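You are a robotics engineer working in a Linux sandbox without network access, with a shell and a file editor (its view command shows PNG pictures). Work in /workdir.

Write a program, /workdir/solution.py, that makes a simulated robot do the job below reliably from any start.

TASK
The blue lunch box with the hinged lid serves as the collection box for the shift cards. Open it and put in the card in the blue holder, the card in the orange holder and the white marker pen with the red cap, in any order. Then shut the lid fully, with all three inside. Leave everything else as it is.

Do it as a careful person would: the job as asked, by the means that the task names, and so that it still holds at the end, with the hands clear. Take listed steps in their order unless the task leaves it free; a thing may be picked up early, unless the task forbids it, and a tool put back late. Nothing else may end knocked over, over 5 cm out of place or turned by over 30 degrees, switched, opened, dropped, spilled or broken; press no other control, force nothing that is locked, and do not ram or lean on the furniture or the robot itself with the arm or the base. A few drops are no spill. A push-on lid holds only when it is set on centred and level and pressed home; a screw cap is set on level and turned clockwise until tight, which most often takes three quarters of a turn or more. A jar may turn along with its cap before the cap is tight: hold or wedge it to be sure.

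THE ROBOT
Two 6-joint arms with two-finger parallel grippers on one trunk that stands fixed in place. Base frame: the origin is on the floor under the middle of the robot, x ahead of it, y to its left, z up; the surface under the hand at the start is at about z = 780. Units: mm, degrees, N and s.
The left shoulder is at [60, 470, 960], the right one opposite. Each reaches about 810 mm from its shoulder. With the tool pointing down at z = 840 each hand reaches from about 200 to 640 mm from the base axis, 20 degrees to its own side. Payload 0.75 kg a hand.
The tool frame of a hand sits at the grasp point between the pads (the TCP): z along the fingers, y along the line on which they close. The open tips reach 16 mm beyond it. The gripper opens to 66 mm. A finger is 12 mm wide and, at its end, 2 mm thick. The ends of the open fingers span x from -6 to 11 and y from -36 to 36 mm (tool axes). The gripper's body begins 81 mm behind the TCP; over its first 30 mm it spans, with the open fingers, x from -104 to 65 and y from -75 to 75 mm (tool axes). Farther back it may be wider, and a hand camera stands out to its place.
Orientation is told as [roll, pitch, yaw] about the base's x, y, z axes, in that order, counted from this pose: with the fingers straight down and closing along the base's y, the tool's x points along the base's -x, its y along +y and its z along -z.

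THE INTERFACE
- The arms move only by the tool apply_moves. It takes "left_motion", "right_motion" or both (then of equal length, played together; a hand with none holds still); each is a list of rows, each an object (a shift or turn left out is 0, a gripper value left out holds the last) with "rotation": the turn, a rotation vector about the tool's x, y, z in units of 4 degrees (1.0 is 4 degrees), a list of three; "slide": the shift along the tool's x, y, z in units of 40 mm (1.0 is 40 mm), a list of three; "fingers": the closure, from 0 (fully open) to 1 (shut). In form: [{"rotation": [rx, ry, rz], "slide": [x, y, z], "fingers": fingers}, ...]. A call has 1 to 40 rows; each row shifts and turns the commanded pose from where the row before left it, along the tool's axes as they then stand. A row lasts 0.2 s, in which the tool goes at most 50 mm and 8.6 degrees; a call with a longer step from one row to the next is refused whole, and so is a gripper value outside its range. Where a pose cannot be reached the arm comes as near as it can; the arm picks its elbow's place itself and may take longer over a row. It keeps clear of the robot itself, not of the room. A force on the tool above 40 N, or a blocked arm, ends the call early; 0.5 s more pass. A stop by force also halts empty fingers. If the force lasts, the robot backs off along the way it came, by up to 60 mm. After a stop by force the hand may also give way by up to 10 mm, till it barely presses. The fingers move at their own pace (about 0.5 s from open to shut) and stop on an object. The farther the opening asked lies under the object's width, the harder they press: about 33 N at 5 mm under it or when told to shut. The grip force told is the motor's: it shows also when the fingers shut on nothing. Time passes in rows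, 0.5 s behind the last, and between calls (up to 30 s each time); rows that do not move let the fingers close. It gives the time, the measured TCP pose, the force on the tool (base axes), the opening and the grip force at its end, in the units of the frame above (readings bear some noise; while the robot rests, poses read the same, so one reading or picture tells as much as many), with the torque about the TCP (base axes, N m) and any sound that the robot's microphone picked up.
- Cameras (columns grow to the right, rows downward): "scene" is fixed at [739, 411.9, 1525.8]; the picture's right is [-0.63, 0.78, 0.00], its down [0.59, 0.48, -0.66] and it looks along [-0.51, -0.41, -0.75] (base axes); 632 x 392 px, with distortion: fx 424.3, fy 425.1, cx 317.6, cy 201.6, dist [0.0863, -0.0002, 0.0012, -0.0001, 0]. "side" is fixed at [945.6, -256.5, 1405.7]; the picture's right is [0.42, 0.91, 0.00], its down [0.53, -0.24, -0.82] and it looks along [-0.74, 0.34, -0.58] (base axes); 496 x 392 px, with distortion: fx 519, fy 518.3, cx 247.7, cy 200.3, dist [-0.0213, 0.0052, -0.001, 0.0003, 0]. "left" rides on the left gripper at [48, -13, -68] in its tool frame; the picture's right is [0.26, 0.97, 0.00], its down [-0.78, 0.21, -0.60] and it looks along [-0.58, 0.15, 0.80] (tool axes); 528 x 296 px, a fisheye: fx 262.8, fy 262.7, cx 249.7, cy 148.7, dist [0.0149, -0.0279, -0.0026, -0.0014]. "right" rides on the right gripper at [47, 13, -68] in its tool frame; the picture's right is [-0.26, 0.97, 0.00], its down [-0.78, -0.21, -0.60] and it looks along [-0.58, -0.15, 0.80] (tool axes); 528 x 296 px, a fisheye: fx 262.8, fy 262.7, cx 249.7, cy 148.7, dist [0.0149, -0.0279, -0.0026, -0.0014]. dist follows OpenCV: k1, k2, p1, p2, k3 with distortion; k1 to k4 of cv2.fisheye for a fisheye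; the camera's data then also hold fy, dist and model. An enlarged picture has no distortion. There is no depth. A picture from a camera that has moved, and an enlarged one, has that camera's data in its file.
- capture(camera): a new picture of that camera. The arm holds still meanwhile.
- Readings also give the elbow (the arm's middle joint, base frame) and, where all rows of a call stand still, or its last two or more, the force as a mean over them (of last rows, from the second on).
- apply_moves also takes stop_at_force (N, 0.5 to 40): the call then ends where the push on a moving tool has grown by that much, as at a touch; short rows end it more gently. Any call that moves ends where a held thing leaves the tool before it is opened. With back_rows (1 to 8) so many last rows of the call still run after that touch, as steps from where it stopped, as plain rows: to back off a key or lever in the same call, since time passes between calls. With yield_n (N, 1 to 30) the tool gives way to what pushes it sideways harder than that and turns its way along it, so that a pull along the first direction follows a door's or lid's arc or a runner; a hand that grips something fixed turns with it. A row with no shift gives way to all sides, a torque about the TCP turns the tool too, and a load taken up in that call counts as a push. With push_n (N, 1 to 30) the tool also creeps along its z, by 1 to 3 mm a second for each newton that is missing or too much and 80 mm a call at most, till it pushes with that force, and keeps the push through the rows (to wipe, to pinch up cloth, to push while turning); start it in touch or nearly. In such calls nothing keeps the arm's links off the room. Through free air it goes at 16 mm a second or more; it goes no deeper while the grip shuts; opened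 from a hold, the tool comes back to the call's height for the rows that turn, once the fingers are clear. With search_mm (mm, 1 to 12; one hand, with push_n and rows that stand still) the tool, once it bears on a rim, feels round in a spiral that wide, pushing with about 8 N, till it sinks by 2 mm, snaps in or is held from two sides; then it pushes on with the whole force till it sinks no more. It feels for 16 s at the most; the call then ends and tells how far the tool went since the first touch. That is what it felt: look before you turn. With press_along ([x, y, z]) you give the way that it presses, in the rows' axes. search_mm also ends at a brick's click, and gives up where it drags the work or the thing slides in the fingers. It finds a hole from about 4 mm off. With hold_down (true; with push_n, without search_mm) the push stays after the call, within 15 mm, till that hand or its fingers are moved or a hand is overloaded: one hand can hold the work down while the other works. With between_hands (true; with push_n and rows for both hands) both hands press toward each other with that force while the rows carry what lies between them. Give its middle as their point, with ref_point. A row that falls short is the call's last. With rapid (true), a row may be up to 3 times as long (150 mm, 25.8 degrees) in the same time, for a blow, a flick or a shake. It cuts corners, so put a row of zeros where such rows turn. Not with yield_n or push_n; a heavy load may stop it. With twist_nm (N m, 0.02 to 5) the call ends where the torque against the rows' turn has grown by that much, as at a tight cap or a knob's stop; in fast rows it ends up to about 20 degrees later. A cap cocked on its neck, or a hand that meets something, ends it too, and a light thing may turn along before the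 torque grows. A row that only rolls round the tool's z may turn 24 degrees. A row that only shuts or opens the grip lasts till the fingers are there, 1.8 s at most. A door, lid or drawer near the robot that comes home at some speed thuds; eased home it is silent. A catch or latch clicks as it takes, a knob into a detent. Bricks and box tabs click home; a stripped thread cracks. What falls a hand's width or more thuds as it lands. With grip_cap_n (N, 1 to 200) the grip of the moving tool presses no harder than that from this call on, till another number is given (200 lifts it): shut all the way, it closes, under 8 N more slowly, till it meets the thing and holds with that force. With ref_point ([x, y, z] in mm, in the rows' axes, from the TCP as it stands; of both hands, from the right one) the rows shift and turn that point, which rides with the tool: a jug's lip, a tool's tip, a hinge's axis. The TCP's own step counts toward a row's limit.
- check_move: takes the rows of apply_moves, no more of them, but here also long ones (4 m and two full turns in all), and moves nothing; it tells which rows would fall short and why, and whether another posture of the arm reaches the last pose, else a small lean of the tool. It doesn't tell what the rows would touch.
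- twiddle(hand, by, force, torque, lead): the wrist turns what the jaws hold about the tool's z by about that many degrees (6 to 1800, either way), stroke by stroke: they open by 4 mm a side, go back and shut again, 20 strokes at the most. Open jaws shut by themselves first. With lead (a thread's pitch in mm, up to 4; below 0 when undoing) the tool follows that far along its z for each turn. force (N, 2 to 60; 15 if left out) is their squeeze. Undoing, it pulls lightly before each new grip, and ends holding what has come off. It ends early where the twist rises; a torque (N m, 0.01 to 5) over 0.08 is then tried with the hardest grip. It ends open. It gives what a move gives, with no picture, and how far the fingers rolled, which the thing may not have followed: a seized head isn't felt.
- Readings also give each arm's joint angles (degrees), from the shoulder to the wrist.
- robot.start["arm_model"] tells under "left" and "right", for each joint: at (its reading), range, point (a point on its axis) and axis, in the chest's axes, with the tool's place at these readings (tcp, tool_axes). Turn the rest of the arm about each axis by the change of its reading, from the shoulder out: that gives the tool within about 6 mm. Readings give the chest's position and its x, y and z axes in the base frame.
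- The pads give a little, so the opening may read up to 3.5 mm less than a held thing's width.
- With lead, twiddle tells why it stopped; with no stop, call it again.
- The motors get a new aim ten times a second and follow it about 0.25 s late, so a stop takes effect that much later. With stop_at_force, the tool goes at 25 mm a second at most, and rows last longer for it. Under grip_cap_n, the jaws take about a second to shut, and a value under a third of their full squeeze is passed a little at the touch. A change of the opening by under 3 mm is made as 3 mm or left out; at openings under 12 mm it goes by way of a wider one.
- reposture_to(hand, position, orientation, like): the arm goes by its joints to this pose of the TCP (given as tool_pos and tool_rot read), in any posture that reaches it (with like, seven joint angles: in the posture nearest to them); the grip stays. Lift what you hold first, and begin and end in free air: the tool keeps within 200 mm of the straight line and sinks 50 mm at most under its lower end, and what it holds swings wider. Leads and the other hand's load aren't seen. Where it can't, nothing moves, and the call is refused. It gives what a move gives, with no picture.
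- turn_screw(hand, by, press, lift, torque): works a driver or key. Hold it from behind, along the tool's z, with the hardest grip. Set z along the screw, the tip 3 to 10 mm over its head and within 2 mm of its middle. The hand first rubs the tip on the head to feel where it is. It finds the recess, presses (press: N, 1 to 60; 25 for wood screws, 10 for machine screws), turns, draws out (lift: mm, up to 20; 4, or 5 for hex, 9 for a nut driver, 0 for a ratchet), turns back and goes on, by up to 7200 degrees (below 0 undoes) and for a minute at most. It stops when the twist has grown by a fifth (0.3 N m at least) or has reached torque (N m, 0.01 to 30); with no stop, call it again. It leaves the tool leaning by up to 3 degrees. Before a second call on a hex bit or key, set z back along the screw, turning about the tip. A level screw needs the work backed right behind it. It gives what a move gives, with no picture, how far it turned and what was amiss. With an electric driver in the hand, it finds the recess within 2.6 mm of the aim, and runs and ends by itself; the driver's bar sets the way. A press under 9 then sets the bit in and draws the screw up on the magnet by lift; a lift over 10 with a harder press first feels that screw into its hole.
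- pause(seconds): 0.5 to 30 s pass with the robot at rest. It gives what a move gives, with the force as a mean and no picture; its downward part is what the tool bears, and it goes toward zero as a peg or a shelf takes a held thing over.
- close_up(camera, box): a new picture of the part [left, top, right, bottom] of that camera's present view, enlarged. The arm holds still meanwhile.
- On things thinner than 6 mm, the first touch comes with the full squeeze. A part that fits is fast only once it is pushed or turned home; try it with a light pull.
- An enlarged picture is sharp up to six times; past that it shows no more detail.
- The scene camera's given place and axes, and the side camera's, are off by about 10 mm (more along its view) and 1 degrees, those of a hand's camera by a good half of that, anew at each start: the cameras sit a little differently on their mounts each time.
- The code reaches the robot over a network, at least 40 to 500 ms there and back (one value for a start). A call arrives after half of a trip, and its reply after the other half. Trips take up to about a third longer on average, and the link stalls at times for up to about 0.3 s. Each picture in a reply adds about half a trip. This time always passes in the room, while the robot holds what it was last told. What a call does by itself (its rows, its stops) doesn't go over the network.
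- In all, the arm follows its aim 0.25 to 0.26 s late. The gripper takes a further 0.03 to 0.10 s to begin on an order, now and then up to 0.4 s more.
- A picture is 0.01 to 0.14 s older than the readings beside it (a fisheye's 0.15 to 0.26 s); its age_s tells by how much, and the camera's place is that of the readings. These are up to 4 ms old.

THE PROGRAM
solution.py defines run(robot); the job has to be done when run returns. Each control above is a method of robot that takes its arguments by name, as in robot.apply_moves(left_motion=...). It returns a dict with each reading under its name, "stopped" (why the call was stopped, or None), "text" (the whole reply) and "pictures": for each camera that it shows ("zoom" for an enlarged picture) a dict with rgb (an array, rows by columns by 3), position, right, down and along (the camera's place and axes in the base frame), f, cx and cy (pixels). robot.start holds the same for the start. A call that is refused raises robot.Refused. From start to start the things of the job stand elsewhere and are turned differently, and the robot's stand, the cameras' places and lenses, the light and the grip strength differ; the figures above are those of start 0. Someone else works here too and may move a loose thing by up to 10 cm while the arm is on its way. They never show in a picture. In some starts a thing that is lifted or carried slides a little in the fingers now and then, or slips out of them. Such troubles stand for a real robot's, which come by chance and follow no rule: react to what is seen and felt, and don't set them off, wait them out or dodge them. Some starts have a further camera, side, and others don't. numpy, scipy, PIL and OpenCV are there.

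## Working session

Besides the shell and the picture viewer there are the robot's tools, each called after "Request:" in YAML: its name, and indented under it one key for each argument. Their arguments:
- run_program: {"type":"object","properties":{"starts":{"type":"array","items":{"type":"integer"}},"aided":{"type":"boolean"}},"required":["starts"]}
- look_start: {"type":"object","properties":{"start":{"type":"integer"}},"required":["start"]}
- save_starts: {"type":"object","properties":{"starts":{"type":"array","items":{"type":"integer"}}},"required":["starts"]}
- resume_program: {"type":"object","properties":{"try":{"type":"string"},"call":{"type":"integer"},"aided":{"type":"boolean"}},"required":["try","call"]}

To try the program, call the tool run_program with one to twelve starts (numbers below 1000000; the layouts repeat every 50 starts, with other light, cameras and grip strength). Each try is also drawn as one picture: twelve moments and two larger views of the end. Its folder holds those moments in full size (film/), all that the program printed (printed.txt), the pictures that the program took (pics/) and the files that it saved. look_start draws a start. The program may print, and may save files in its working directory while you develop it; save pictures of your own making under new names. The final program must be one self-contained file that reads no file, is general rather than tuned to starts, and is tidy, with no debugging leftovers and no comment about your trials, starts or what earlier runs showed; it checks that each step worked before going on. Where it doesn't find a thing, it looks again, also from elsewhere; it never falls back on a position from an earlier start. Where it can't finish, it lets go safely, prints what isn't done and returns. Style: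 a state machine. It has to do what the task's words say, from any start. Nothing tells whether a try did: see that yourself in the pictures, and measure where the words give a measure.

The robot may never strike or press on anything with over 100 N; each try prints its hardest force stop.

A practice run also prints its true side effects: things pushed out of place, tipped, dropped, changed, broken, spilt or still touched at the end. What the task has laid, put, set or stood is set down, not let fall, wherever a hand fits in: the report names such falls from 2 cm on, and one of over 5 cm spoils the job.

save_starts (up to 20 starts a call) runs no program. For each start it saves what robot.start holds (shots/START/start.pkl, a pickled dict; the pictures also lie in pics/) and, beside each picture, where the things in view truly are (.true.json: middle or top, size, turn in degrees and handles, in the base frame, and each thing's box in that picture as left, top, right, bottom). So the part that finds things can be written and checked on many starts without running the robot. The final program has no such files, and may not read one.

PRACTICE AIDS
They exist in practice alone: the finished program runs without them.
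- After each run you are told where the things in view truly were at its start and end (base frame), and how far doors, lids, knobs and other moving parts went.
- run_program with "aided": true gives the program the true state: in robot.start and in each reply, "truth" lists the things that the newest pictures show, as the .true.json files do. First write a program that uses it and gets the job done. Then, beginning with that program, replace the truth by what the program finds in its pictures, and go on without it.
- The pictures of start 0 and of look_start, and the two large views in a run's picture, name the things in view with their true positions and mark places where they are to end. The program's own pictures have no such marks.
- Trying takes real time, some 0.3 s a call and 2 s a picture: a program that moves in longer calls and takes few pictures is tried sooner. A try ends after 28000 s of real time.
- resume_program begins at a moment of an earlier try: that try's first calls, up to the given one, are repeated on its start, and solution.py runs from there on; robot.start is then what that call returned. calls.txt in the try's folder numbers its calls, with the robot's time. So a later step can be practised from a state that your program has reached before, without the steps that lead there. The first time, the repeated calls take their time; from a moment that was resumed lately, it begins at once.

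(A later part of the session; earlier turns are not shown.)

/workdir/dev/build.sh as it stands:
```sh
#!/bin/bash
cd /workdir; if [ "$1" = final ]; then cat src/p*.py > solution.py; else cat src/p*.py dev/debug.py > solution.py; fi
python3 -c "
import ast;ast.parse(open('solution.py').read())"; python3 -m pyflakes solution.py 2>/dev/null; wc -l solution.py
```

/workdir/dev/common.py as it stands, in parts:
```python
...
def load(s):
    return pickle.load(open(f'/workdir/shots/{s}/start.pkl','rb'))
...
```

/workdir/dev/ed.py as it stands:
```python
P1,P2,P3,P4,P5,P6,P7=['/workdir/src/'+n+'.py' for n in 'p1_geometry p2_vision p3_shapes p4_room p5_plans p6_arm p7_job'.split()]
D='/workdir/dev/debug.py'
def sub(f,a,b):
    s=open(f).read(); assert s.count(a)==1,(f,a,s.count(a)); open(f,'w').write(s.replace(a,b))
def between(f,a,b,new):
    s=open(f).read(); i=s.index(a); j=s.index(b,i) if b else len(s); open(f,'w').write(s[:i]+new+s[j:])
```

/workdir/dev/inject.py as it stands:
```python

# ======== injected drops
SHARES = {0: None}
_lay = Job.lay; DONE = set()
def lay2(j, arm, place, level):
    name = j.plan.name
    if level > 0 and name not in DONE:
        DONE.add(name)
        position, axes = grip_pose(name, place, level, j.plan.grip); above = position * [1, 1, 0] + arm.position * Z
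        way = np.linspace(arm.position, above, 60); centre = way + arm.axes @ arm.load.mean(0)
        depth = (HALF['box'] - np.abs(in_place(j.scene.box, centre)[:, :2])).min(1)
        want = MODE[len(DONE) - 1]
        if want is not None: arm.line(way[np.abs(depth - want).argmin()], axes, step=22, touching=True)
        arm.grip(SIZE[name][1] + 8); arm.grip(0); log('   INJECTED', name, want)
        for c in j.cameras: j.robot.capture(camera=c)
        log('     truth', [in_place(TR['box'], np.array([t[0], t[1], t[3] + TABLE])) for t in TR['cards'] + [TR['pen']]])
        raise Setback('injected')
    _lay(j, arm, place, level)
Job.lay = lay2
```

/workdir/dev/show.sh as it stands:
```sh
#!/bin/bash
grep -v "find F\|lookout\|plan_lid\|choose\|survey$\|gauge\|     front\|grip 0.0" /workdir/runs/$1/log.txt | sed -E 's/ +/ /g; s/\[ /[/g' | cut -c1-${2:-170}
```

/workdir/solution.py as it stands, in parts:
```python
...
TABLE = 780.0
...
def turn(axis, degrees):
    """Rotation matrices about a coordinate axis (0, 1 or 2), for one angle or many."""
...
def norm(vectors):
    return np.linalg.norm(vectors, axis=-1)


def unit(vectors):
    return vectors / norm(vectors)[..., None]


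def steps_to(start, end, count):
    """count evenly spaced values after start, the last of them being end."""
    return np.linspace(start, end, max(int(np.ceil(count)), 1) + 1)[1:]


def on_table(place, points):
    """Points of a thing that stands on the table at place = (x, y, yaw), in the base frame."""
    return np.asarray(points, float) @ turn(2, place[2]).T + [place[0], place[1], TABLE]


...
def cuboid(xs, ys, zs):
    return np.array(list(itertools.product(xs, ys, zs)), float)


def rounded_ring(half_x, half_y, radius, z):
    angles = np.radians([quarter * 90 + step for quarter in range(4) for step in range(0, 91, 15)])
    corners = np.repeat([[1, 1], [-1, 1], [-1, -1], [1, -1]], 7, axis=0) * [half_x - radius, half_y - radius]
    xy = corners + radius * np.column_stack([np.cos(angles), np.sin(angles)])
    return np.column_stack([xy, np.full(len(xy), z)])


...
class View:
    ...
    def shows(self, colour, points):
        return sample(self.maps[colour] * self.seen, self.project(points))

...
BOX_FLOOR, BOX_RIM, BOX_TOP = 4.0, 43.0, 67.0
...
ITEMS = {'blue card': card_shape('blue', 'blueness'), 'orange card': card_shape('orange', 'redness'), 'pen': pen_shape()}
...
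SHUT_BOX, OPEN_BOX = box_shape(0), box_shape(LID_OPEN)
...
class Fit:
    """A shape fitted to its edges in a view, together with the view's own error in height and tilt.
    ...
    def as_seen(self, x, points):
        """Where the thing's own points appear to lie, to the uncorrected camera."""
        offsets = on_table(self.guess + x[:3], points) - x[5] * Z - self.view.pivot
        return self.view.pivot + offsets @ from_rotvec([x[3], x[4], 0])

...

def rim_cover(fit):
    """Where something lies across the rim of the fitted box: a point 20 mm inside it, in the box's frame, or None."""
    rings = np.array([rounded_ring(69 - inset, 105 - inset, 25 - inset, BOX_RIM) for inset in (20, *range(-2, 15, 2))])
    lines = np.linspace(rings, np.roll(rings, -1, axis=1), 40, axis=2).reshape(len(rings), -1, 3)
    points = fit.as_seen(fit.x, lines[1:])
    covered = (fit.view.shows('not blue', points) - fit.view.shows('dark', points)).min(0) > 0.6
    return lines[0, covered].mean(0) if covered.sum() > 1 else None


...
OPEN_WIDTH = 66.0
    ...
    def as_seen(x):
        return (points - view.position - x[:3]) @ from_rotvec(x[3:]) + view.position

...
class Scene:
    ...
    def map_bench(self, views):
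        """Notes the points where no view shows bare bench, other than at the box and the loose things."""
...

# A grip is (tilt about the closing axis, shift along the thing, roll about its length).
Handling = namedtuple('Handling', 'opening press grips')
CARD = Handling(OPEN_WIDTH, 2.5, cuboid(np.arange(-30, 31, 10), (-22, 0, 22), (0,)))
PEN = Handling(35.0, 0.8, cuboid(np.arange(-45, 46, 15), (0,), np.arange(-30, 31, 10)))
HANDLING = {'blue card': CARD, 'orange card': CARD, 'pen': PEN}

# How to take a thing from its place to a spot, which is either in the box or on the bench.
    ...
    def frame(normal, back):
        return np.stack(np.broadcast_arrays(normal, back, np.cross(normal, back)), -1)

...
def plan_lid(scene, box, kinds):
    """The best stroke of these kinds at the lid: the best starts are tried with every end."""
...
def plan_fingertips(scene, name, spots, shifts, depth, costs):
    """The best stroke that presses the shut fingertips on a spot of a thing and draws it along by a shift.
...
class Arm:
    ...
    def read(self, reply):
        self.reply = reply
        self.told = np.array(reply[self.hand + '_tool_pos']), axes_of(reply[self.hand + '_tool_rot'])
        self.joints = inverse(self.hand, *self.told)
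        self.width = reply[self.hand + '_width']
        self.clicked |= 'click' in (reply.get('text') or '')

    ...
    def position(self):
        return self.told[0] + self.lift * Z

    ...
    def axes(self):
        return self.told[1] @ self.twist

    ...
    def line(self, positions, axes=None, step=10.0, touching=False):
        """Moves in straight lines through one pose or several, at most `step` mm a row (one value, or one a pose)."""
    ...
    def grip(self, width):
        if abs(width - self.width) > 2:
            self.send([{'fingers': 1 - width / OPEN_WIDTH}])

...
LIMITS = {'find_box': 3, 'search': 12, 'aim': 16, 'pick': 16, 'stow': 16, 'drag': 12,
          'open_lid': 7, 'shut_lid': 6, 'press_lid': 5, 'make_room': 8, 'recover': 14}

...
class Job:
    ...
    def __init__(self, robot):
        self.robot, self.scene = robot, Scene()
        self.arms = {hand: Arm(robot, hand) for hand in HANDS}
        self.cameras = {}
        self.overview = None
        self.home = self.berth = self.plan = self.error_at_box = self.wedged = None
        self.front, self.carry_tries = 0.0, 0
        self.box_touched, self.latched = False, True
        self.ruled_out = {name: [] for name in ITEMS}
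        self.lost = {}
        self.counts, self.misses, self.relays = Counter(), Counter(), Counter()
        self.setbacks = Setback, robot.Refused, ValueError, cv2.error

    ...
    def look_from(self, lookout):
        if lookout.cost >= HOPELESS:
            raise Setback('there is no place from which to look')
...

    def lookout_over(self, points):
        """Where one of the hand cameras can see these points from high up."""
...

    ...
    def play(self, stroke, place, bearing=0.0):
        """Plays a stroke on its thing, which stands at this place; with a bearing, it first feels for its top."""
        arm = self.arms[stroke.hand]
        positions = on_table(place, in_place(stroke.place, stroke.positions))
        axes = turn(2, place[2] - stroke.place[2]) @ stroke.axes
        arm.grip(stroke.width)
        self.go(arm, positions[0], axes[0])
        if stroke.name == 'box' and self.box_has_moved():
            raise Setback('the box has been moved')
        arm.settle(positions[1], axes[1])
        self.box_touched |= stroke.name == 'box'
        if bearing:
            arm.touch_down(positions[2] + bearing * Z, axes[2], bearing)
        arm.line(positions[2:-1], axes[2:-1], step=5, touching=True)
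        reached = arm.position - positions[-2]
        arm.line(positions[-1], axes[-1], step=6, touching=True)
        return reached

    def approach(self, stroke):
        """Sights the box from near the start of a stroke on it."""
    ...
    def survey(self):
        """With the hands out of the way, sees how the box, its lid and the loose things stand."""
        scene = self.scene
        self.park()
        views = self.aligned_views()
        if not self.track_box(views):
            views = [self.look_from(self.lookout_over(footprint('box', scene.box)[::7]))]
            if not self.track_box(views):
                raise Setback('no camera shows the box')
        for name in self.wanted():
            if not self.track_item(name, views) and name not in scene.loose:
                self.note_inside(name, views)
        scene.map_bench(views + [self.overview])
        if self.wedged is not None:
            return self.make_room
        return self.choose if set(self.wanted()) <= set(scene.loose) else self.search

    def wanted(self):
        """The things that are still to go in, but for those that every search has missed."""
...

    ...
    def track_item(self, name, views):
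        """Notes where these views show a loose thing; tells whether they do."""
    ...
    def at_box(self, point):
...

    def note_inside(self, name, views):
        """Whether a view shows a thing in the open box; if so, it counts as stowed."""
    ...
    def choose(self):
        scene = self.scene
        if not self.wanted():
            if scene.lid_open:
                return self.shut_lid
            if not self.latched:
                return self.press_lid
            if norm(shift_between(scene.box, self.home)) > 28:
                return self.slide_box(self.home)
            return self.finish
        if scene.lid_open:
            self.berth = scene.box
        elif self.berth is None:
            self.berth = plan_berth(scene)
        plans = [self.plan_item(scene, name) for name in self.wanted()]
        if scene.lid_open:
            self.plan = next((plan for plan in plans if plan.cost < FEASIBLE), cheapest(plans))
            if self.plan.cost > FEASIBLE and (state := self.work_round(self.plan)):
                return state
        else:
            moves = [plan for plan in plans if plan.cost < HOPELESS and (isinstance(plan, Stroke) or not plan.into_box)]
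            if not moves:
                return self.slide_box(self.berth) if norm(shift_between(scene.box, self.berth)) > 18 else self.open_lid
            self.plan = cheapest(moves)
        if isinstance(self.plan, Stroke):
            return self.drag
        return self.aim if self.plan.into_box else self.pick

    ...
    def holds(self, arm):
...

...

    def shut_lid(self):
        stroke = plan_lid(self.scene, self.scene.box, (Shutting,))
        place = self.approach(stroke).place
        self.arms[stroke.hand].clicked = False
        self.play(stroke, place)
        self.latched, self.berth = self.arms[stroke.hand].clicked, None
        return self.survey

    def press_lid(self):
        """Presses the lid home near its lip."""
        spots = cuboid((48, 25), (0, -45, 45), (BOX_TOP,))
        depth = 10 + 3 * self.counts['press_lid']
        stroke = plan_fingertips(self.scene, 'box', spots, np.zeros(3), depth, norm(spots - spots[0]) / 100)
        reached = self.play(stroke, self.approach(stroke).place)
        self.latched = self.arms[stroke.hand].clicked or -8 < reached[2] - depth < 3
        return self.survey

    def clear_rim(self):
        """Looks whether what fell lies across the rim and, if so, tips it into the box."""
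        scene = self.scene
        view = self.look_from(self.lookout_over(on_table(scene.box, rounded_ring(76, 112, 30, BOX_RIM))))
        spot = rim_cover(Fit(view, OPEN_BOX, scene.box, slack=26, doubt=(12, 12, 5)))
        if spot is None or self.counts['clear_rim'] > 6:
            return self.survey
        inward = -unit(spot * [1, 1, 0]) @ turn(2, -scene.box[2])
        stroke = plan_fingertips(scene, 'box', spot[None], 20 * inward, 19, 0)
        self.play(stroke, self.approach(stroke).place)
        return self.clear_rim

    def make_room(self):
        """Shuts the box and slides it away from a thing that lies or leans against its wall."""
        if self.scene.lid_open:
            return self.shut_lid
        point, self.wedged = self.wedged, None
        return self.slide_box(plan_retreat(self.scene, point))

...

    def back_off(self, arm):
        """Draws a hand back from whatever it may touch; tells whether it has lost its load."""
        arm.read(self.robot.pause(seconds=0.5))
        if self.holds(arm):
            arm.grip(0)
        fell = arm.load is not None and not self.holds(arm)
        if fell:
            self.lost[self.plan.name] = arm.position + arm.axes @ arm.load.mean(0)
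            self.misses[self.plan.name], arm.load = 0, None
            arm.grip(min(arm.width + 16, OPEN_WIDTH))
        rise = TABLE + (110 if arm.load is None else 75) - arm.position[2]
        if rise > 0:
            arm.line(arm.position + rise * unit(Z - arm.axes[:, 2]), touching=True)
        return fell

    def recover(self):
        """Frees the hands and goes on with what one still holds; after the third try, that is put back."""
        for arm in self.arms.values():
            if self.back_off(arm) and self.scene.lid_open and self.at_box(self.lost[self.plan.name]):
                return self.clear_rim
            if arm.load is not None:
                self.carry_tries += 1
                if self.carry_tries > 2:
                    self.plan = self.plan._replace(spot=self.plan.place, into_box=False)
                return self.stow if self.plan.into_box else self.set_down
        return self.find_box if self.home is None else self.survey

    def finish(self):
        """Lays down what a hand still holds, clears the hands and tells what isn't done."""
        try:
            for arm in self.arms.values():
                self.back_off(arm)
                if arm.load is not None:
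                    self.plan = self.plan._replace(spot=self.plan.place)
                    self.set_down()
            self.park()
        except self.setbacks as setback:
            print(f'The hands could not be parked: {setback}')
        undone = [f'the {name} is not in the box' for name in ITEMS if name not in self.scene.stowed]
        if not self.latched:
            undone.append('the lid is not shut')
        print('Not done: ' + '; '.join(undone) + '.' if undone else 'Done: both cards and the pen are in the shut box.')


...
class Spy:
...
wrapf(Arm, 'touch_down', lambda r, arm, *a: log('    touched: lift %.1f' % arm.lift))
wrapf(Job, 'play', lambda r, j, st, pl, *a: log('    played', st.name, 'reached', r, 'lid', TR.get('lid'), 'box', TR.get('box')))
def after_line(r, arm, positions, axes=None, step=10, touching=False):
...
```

View /workdir/tmp/m.png

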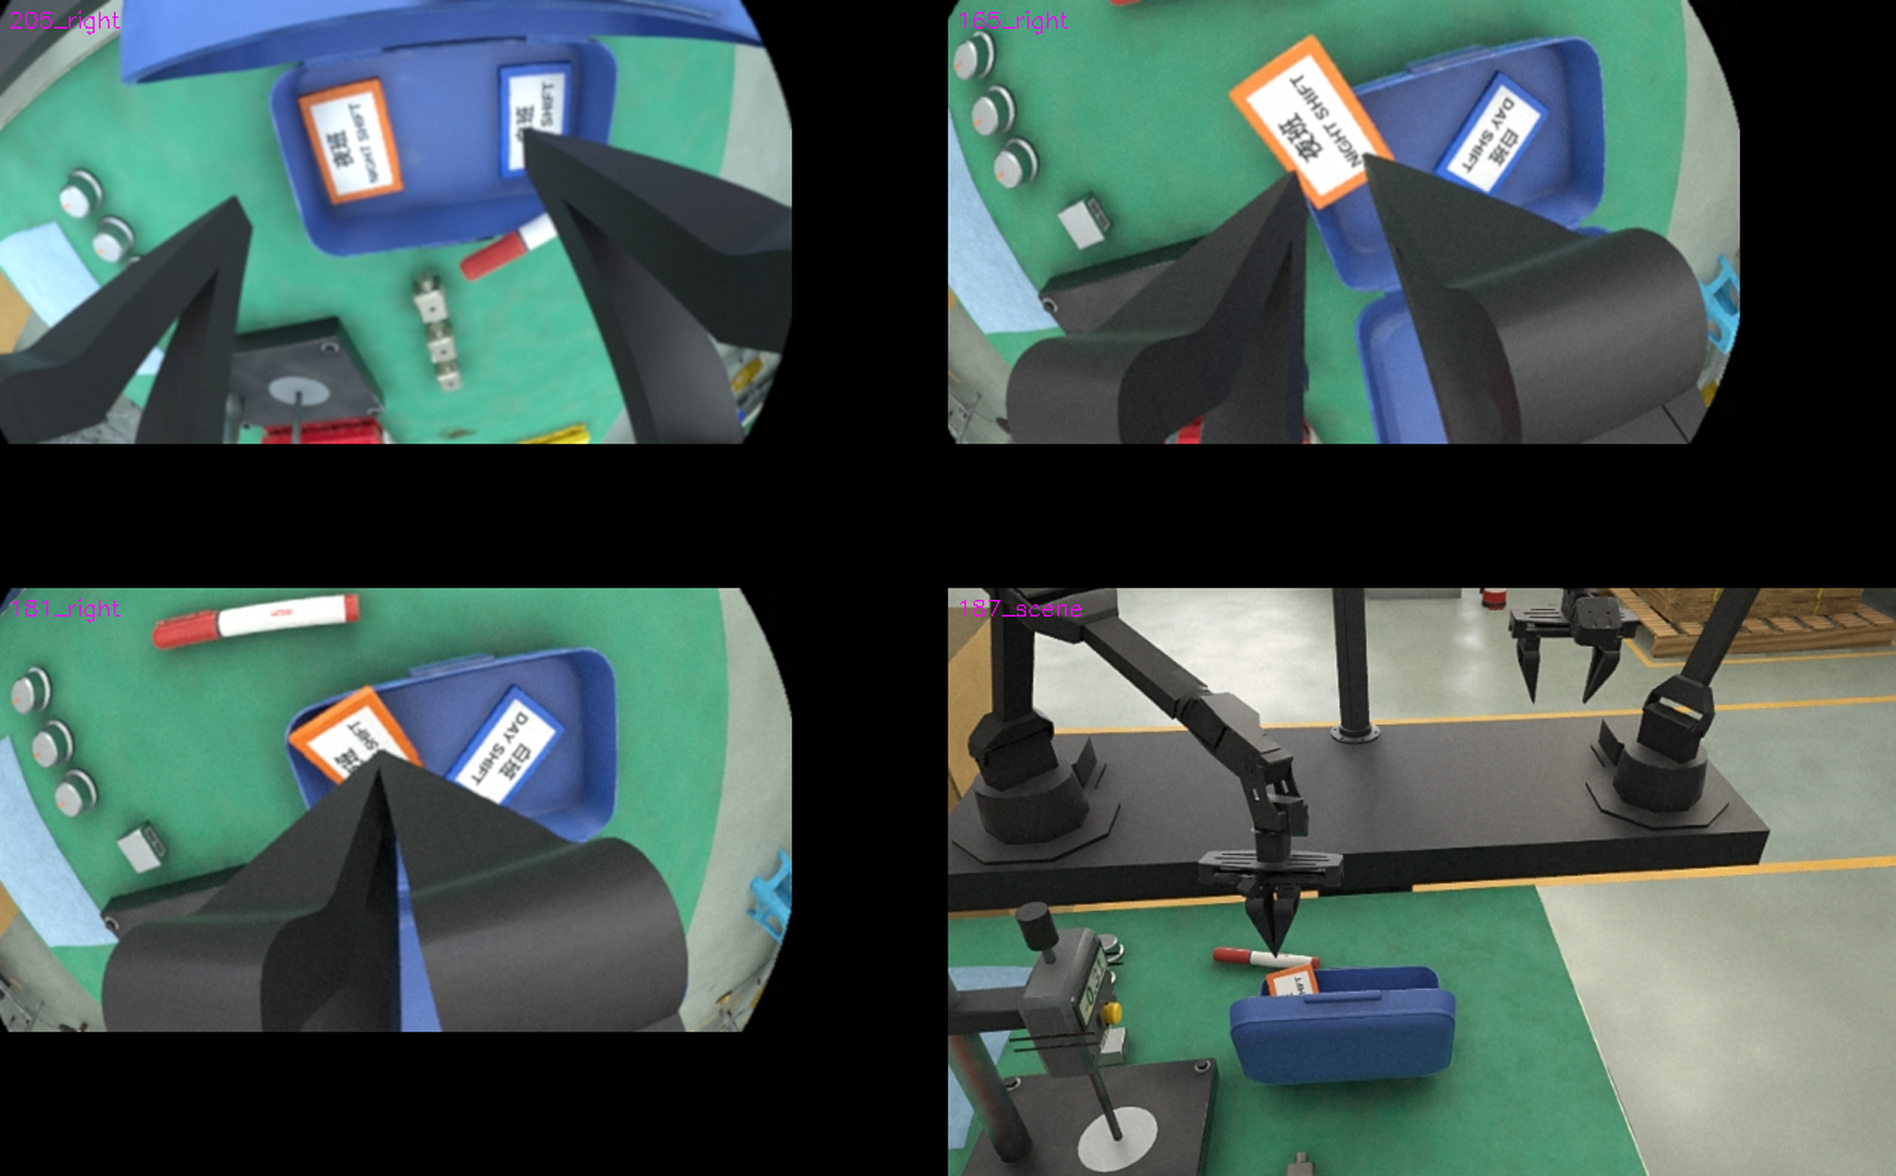

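```bash
cd /workdir && cat > tmp/e3.py <<'EOF'
import sys; sys.path.insert(0,'/workdir/dev')
from ed import *
sub(P3, '''def rim_cover(fit):
    """Where something lies across the rim of the fitted box: a point 20 mm inside it, in the box's frame, or None."""
    rings = np.array([rounded_ring(69 - inset, 105 - inset, 25 - inset, BOX_RIM) for inset in (20, *range(-2, 15, 2))])
    lines = np.linspace(rings, np.roll(rings, -1, axis=1), 40, axis=2).reshape(len(rings), -1, 3)
    points = fit.as_seen(fit.x, lines[1:])
    covered = (fit.view.shows('not blue', points) - fit.view.shows('dark', points)).min(0) > 0.6
    return lines[0, covered].mean(0) if covered.sum() > 1 else None
''', '''def rim_points(inset):
    """Points all round the box at the height of its rim, this far inside it, in the box's frame."""
    ring = rounded_ring(69 - inset, 105 - inset, 25 - inset, BOX_RIM)
    counts = np.tile([2] * 6 + [40], 4)
    return np.vstack([steps_to(start, end, count) for start, end, count in zip(ring, np.roll(ring, -1, 0), counts)])


def rim_cover(fit):
    """The middle of the stretch of the fitted box's rim that something lies across, in the box's frame, or None."""
    points = fit.as_seen(fit.x, np.array([rim_points(inset) for inset in range(-2, 11, 2)]))
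    covered = (fit.view.shows('not blue', points) - fit.view.shows('dark', points)).min(0) > 0.6
    return rim_points(0)[covered].mean(0) if covered.sum() > 1 else None
''')
between(P5, "# A grip is (tilt", "HANDLING = ", '''# A grip is (tilt about the closing axis, shift along the thing, roll about its length).
# A rake takes the thing off the rim: (start inside the rim, depth below it, length).
Handling = namedtuple('Handling', 'opening press grips rake')
CARD = Handling(OPEN_WIDTH, 2.5, cuboid(np.arange(-30, 31, 10), (-22, 0, 22), (0,)), (20, 15, 20))
PEN = Handling(35.0, 0.8, cuboid(np.arange(-45, 46, 15), (0,), np.arange(-30, 31, 10)), (-35, -7, 60))
''')
sub(P7, "'shut_lid': 6, 'press_lid': 5, ", "'shut_lid': 7, ")
sub(P7, "self.front, self.carry_tries = 0.0, 0", "self.front, self.carry_tries, self.presses = 0.0, 0, 0")
sub(P7, "        self.lost = {}\n", "        self.lost, self.fell_at_box = {}, []\n")
sub(P7, '''        self.box_touched |= stroke.name == 'box'
''', '''        self.box_touched |= stroke.name == 'box'
        arm.clicked = False
''')
sub(P7, '''        reached = arm.position - positions[-2]
        arm.line(positions[-1], axes[-1], step=6, touching=True)
        return reached
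''', '''        arm.line(positions[-1], axes[-1], step=6, touching=True)
''')
sub(P7, '''        for name in self.wanted():
            if not self.track_item(name, views) and name not in scene.loose:
                self.note_inside(name, views)
        scene.map_bench(views + [self.overview])
''', '''        if scene.lid_open and self.fell_at_box:
            return self.clear_rim
        for name in ITEMS:
            if name not in scene.stowed and not self.track_item(name, views) and name not in scene.loose:
                self.note_inside(name, views)
        scene.map_bench(views + [self.overview])
''')
sub(P7, '''            if not self.latched:
                return self.press_lid
''', '''            if not self.latched and self.presses < 2:
                return self.press_lid
            if not self.latched and self.counts['shut_lid'] < 4:
                self.fell_at_box = list(self.lost)
                return self.open_lid
''')
between(P7, "    def shut_lid(self):", "    def make_room(self):", '''    def shut_lid(self):
        """Lets the lid down; the click of its catch tells that it is shut."""
        stroke = plan_lid(self.scene, self.scene.box, (Shutting,))
        self.play(stroke, self.approach(stroke).place)
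        self.latched, self.presses, self.berth = self.arms[stroke.hand].clicked, 0, None
        return self.survey

    def press_lid(self):
        """Presses the lid home near its lip."""
        spots = cuboid((48, 25), (0, -45, 45), (BOX_TOP,))
        self.presses += 1
        stroke = plan_fingertips(self.scene, 'box', spots, np.zeros(3), 10 + 3 * self.presses, norm(spots - spots[0]) / 100)
        self.play(stroke, self.approach(stroke).place)
        self.latched = self.arms[stroke.hand].clicked
        return self.survey

    def clear_rim(self):
        """Looks whether a thing that fell lies across the rim and, if so, rakes it into the box."""
        scene, name = self.scene, self.fell_at_box.pop()
        rim = on_table(scene.box, rim_points(0))
        view = self.look_from(self.lookout_over(rim[np.argsort(norm(rim - self.lost[name]))[:70]]))
        spot = rim_cover(Fit(view, OPEN_BOX, scene.box, slack=26, doubt=(12, 12, 5)))
        if spot is not None and self.counts['clear_rim'] < 8:
            self.fell_at_box.append(name)
            inward, (start, depth, length) = -unit(spot * [1, 0.5, 0]), HANDLING[name].rake
            stroke = plan_fingertips(scene, 'box', spot + start * inward, length * turn(2, scene.box[2]) @ inward, depth, 0)
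            self.play(stroke, self.approach(stroke).place)
        return self.survey

''')
between(P7, "    def back_off(self, arm):", "    def finish(self):", '''    def back_off(self, arm):
        """Draws a hand back from whatever it may touch, and notes where its load fell if that is gone."""
        arm.read(self.robot.pause(seconds=0.5))
        if self.holds(arm):
            arm.grip(0)
        if arm.load is not None and not self.holds(arm):
            name = self.plan.name
            self.lost[name], self.misses[name] = arm.position + arm.axes @ arm.load.mean(0), 0
            if self.scene.lid_open and self.at_box(self.lost[name]):
                self.fell_at_box.append(name)
            arm.load = None
            arm.grip(min(arm.width + 16, OPEN_WIDTH))
        rise = TABLE + (110 if arm.load is None else 75) - arm.position[2]
        if rise > 0:
            arm.line(arm.position + rise * unit(Z - arm.axes[:, 2]), touching=True)

    def recover(self):
        """Frees the hands and goes on with what one still holds; at the third try, that is put back."""
        for arm in self.arms.values():
            self.back_off(arm)
            if arm.load is not None:
                self.carry_tries += 1
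                if self.carry_tries > 2:
                    self.plan = self.plan._replace(spot=self.plan.place, into_box=False)
                return self.stow if self.plan.into_box else self.set_down
        return self.find_box if self.home is None else self.survey

''')
sub(D, "'reached', r, ", "")
EOF
python3 tmp/e3.py && dev/build.sh && cat dev/inject.py >> solution.py; echo "MODE = [2, 12, 8]" >> solution.py; python3 - <<'EOF'
import sys; sys.path.insert(0,'/workdir')
import os; os.chdir('/workdir/tmp')
src=''.join(open('/workdir/src/'+n).read() for n in sorted(os.listdir('/workdir/src')) if n.endswith('.py'))
g={}; exec(src,g)
import numpy as np
p=g['rim_points'](0); d=np.linalg.norm(np.diff(p,axis=0),axis=1); print(p.shape,d.min(),d.max())
EOF
```

```text
2054 solution.py
(208, 3) 2.1999999999999886 4.0
```

Request:
run_program:
  starts: [55,69,51]
  aided: true

```text
start 55: the program ran to its end; ended at 628 s after 241 calls; force stops 0; side effects: shift card holder was let fall 4 cm into its place; picture: runs/030_start55/film.png
truly, at the start (base frame, mm): second lunch box lid middle [363.0, 5.0, 847.0], turned to -0.0 degrees (shut 0.0, open 105.0); shift card holder middle [425.0, 184.0, 783.0], turned 107.0 degrees; shift card holder middle [339.0, -174.0, 783.0], turned -123.0 degrees; marker pen middle [247.0, -39.0, 789.0], turned -86.0 degrees; lunch box middle [360.0, 5.0, 801.0], turned 82.0 degrees; steel hob knob middle [299.0, -292.0, 792.0], turned 176.0 degrees; steel hob knob middle [351.0, -291.0, 792.0], turned -180.0 degrees; height gauge set key middle [600.0, -181.0, 977.0], slid to -0.0 (shut 0.0, open 5.0); height gauge plunger middle [600.0, -210.0, 1004.0], slid to -0.0 (shut 0.0, open 60.0); steel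 hob knob middle [398.0, -292.0, 792.0], turned -177.0 degrees; 20 mm gauge block middle [465.0, -250.0, 790.0], turned -176.0 degrees; drilled valve casting middle [499.0, -38.0, 792.0], turned -180.0 degrees; drilled valve casting middle [574.0, -39.0, 792.0], turned -180.0 degrees
truly, at the end (base frame, mm): second lunch box lid middle [349.0, 4.0, 847.0], turned to -0.0 degrees (shut 0.0, open 105.0); shift card holder middle [353.0, 65.0, 787.0], turned 168.0 degrees; lunch box top [346.0, 5.0, 784.0], turned 81.0 degrees; shift card holder middle [336.0, -60.0, 787.0], turned 169.0 degrees; marker pen middle [361.0, 26.0, 797.0], turned -73.0 degrees; steel hob knob middle [299.0, -292.0, 792.0], turned 176.0 degrees; steel hob knob middle [351.0, -291.0, 792.0], turned -180.0 degrees; steel hob knob middle [398.0, -292.0, 792.0], turned -177.0 degrees; 20 mm gauge block middle [465.0, -250.0, 790.0], turned -176.0 degrees; lunch box middle [346.0, 5.0, 801.0], turned 81.0 degrees; cotton rag middle [438.0, -452.0, 781.0], its own corners [[571.0, -363.0, 781.0], [315.0, -359.0, 782.0], [307.0, -531.0, 781.0], [564.0, -536.0, 781.0]], 100% lying open; height gauge plunger middle [600.0, -210.0, 1004.0], slid to -0.0 (shut 0.0, open 60.0); height gauge set key middle [600.0, -181.0, 977.0], slid to -0.0 (shut 0.0, open 5.0)
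truly, parts that move: second lunch box lid turns from 0 (shut) to 105 (open) degrees: -0 at the start, -0 to 105 on the way, -0 at the end; height gauge set key slides from 0 (shut) to 5 (open) mm: -0 at the start, -0 to -0 on the way, -0 at the end; height gauge plunger slides from 0 (shut) to 60 (open) mm: -0 at the start, -0 to -0 on the way, -0 at the end; main bench right drawer slides from 0 (shut) to 320 (open) mm: 0 at the start, 0 to 0 on the way, 0 at the end
Setback in pick: the blue card is not where it was
Setback in stow: injected
Setback in stow: injected
Setback in stow: injected
Done: both cards and the pen are in the shut box.
{'pick': 5, 'set_down': 1, 'open_lid': 1, 'aim': 4, 'recover': 4, 'stow': 3, 'clear_rim': 4, 'shut_lid': 1} {'blue card': 0, 'orange card': 0, 'pen': 0} 601s

start 69: the program ran to its end; ended at 753 s after 299 calls; force stops 0; side effects: marker pen was let fall 3 cm into its place; picture: runs/030_start69/film.png
truly, at the start (base frame, mm): second lunch box lid middle [479.0, -11.0, 847.0], turned to -0.0 degrees (shut 0.0, open 105.0); shift card holder middle [563.0, 196.0, 783.0], turned -47.0 degrees; shift card holder middle [443.0, -191.0, 783.0], turned -158.0 degrees; marker pen middle [337.0, -138.0, 789.0], turned -104.0 degrees; height gauge set key middle [600.0, -231.0, 977.0], slid to -0.0 (shut 0.0, open 5.0); height gauge plunger middle [600.0, -260.0, 1004.0], slid to -0.0 (shut 0.0, open 60.0); lunch box middle [482.0, -11.0, 801.0], turned -88.0 degrees; steel hob knob middle [299.0, -342.0, 792.0], turned 176.0 degrees; steel hob knob middle [351.0, -341.0, 792.0], turned -180.0 degrees; steel hob knob middle [398.0, -342.0, 792.0], turned -177.0 degrees; 20 mm gauge block middle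 [465.0, -300.0, 790.0], turned -176.0 degrees
truly, at the end (base frame, mm): second lunch box lid middle [494.0, -4.0, 847.0], turned to -0.0 degrees (shut 0.0, open 105.0); shift card holder middle [495.0, 22.0, 787.0], turned -27.0 degrees; lunch box top [497.0, -4.0, 784.0], turned -87.0 degrees; shift card holder middle [488.0, -28.0, 794.0], turned -178.0 degrees; marker pen middle [442.0, -7.0, 799.0], turned -87.0 degrees; steel hob knob middle [299.0, -342.0, 792.0], turned 176.0 degrees; steel hob knob middle [351.0, -341.0, 792.0], turned -180.0 degrees; steel hob knob middle [398.0, -342.0, 792.0], turned -177.0 degrees; 20 mm gauge block middle [465.0, -300.0, 790.0], turned -176.0 degrees; height gauge plunger middle [600.0, -260.0, 1004.0], slid to -0.0 (shut 0.0, open 60.0); height gauge set key middle [600.0, -231.0, 977.0], slid to -0.0 (shut 0.0, open 5.0)
truly, parts that move: second lunch box lid turns from 0 (shut) to 105 (open) degrees: -0 at the start, -0 to 105 on the way, -0 at the end; height gauge set key slides from 0 (shut) to 5 (open) mm: -0 at the start, -0 to -0 on the way, -0 at the end; height gauge plunger slides from 0 (shut) to 60 (open) mm: -0 at the start, -0 to -0 on the way, -0 at the end; main bench right drawer slides from 0 (shut) to 320 (open) mm: 0 at the start, 0 to 0 on the way, 0 at the end
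Setback in stow: injected
Setback in stow: injected
Setback in pick: the orange card is not in the fingers
Setback in stow: injected
Done: both cards and the pen are in the shut box.
{'open_lid': 1, 'aim': 6, 'pick': 6, 'stow': 5, 'recover': 4, 'clear_rim': 4, 'drag': 1, 'shut_lid': 1} {'blue card': 0, 'orange card': 0, 'pen': 0} 627s

start 51: the program ran to its end; ended at 671 s after 240 calls; force stops 0; side effects: lunch box was pushed out of place; shift card holder was let fall 4 cm into its place; picture: runs/030_start51/film.png
truly, at the start (base frame, mm): second lunch box lid middle [389.0, 32.0, 847.0], turned to -0.0 degrees (shut 0.0, open 105.0); shift card holder middle [527.0, 213.0, 783.0], turned 50.0 degrees; shift card holder middle [367.0, -153.0, 783.0], turned -159.0 degrees; marker pen middle [223.0, 29.0, 789.0], turned 88.0 degrees; lunch box middle [392.0, 32.0, 801.0], turned -89.0 degrees; height gauge set key middle [600.0, -181.0, 977.0], slid to -0.0 (shut 0.0, open 5.0); steel hob knob middle [299.0, -292.0, 792.0], turned 176.0 degrees; height gauge plunger middle [600.0, -210.0, 1004.0], slid to -0.0 (shut 0.0, open 60.0); steel hob knob middle [351.0, -291.0, 792.0], turned -180.0 degrees; steel hob knob middle [398.0, -292.0, 792.0], turned -177.0 degrees; 20 mm gauge block middle [465.0, -250.0, 790.0], turned -176.0 degrees; drilled valve casting middle [557.0, -6.0, 792.0], turned 180.0 degrees; main bench right drawer middle [520.0, 164.0, 666.0], slid to 0.0 (shut 0.0, open 320.0)
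truly, at the end (base frame, mm): second lunch box lid middle [392.0, 32.0, 847.0], turned to -0.0 degrees (shut 0.0, open 105.0); shift card holder middle [437.0, 64.0, 787.0], turned 142.0 degrees; shift card holder middle [373.0, -20.0, 787.0], turned 156.0 degrees; marker pen middle [405.0, 42.0, 796.0], turned -2.0 degrees; steel hob knob middle [299.0, -292.0, 792.0], turned 176.0 degrees; steel hob knob middle [351.0, -291.0, 792.0], turned -180.0 degrees; steel hob knob middle [398.0, -292.0, 792.0], turned -177.0 degrees; 20 mm gauge block middle [465.0, -250.0, 790.0], turned -176.0 degrees; lunch box middle [395.0, 31.0, 801.0], turned -125.0 degrees; cotton rag middle [437.0, -452.0, 781.0], its own corners [[571.0, -364.0, 781.0], [314.0, -359.0, 782.0], [307.0, -531.0, 781.0], [563.0, -536.0, 781.0]], 100% lying open; height gauge plunger middle [600.0, -210.0, 1004.0], slid to -0.0 (shut 0.0, open 60.0); height gauge set key middle [600.0, -181.0, 977.0], slid to -0.0 (shut 0.0, open 5.0)
truly, parts that move: second lunch box lid turns from 0 (shut) to 105 (open) degrees: -0 at the start, -0 to 105 on the way, -0 at the end; height gauge set key slides from 0 (shut) to 5 (open) mm: -0 at the start, -0 to -0 on the way, -0 at the end; height gauge plunger slides from 0 (shut) to 60 (open) mm: -0 at the start, -0 to -0 on the way, -0 at the end; main bench right drawer slides from 0 (shut) to 320 (open) mm: 0 at the start, 0 to 0 on the way, 0 at the end
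Setback in stow: injected
Setback in stow: injected
Setback in stow: injected
Done: both cards and the pen are in the shut box.
{'open_lid': 1, 'aim': 3, 'pick': 3, 'stow': 3, 'recover': 3, 'clear_rim': 5, 'shut_lid': 1, 'drag': 1} {'blue card': 0, 'orange card': 0, 'pen': 0} 543s
```

```bash
cd /workdir && for r in 030_start51; do echo == $r; dev/show.sh $r 150 | grep  "^\[\|rim cover\|truth\|played\|GATE moved True\|heard\| = " | grep -v "aim$\|pick\|open_lid" | cut -c1-120 | tail -26; done; for r in 030_start55 030_start69; do dev/show.sh $r 150 | grep  "rim cover\|truth\|played box"| cut -c1-120; echo; done
```

```text
== 030_start51
[114 263s] clear_rim
 rim cover None sup 0.68
 = open 105.0 box [395.9 27.5 180.3] [-7.1 -5.8 -0.3] home [382.9 27.4 1.4] front 1.06 {'p': [214.0, 22.0, 88.0]} ['blue
[140 319s] stow pen left 1.7 [0. 0. 20.] True
 truth [array([-16. , -51.9, 7. ]), array([-12. , 52.2, 7. ]), array([3.2, -57.5, 34. ])]
[151 343s] recover
 = open 105.0 box [396.5 33.8 178.6] [-6.5 -6.6 -0.2] home [382.9 27.4 1.4] front 1.06 {} ['blue card', 'orange card']
[159 358s] clear_rim
 rim cover [69. -68. 43.] sup 0.78
 played box lid 105.0 box [434.8 47.9 163.7]
 = open 105.0 box [427.7 39.5 164. ] [-7.2 -8.4 0.3] home [382.9 27.4 1.4] front 1.06 {} ['blue card', 'orange card']
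[176 401s] clear_rim
 rim cover [69. -30. 43.] sup 0.76
 played box lid 105.0 box [468.1 53.8 146. ]
 = open 105.0 box [462.2 46.9 144. ] [-5.9 -6.9 -2. ] home [382.9 27.4 1.4] front 1.06 {} ['blue card', 'orange card']
[194 441s] clear_rim
 rim cover None sup 0.78
 = open 105.0 box [461.6 47.6 144.5] [-6.5 -6.2 -1.5] home [382.9 27.4 1.4] front 1.06 {} ['blue card', 'orange card', '
[202 462s] shut_lid
 call 214 ['heard: click'] lid -0.0
 played box lid -0.0 box [468.1 54.8 146. ]
 = shut -0.0 box [458.9 50.4 146.1] [-9.1 -4.3 0.1] home [382.9 27.4 1.4] front 1.06 {} ['blue card', 'orange card', 'pe
[218 505s] drag box left 0.1 
 played box lid -0.0 box [394.8 31.5 145.2]
 = shut -0.0 box [385.7 26.4 145.6] [-9.1 -5.1 0.4] home [382.9 27.4 1.4] front 1.06 {} ['blue card', 'orange card', 'pe
[238 542s] finish
 played box lid 105.0 box [345.3 4.3 -8.6]
 truth [array([-1.5, 61.1, 7. ]), array([20.5, -177.3, 3. ]), array([135.2, 187. , 9. ])]
 rim cover None sup 0.71
 truth [array([-1.5, 61.1, 7. ]), array([1.1, -62.9, 7. ]), array([135.2, 187. , 9. ])]
 rim cover None sup 0.61
 truth [array([-1.5, 61.1, 7. ]), array([1.1, -62.9, 7. ]), array([61.5, 59.5, 53. ])]
 rim cover [62.9 84.5 43. ] sup 0.34
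 played box lid 105.0 box [345.3 4.3 -8.6]
 rim cover None sup 0.48
 played box lid -0.0 box [346.3 5.3 -8.6]

 played box lid 105.0 box [490. -11.6 -177.1]
 truth [array([-8.2, -144.3, 3. ]), array([55.9, 176.9, 3. ]), array([159.1, 118.7, 9. ])]
 rim cover None sup 0.71
 truth [array([0.1, -22.9, 7. ]), array([66.6, 113.6, 42. ]), array([160. , 122.9, 9. ])]
 rim cover None sup 0.72
 rim cover None sup 0.77
 truth [array([1.4, -26.4, 7. ]), array([10.4, 23.2, 14. ]), array([55.1, -0.6, 19. ])]
 rim cover None sup 0.83
 played box lid -0.0 box [497. -3.6 -177.1]
```

```bash
cd /workdir && sed -i 's/(-35, -7, 60))/(-35, -7, 40))/' src/p5_plans.py && n=0; m=0; for d in runs/*/ shots/*/; do if ls $d/pics/*side.png >/dev/null 2>&1; then n=$((n+1)); else m=$((m+1)); echo $d; fi; done | head; cat > dev/noside.py <<'EOF'

# ======== no side camera
_spy = Spy.__init__
def spy2(s, r):
    _spy(s, r); s.start = dict(r.start, pictures={k: v for k, v in r.start['pictures'].items() if k != 'side'})
Spy.__init__ = spy2
EOF
dev/build.sh; cat dev/noside.py >> solution.py
```

```text
2054 solution.py
```

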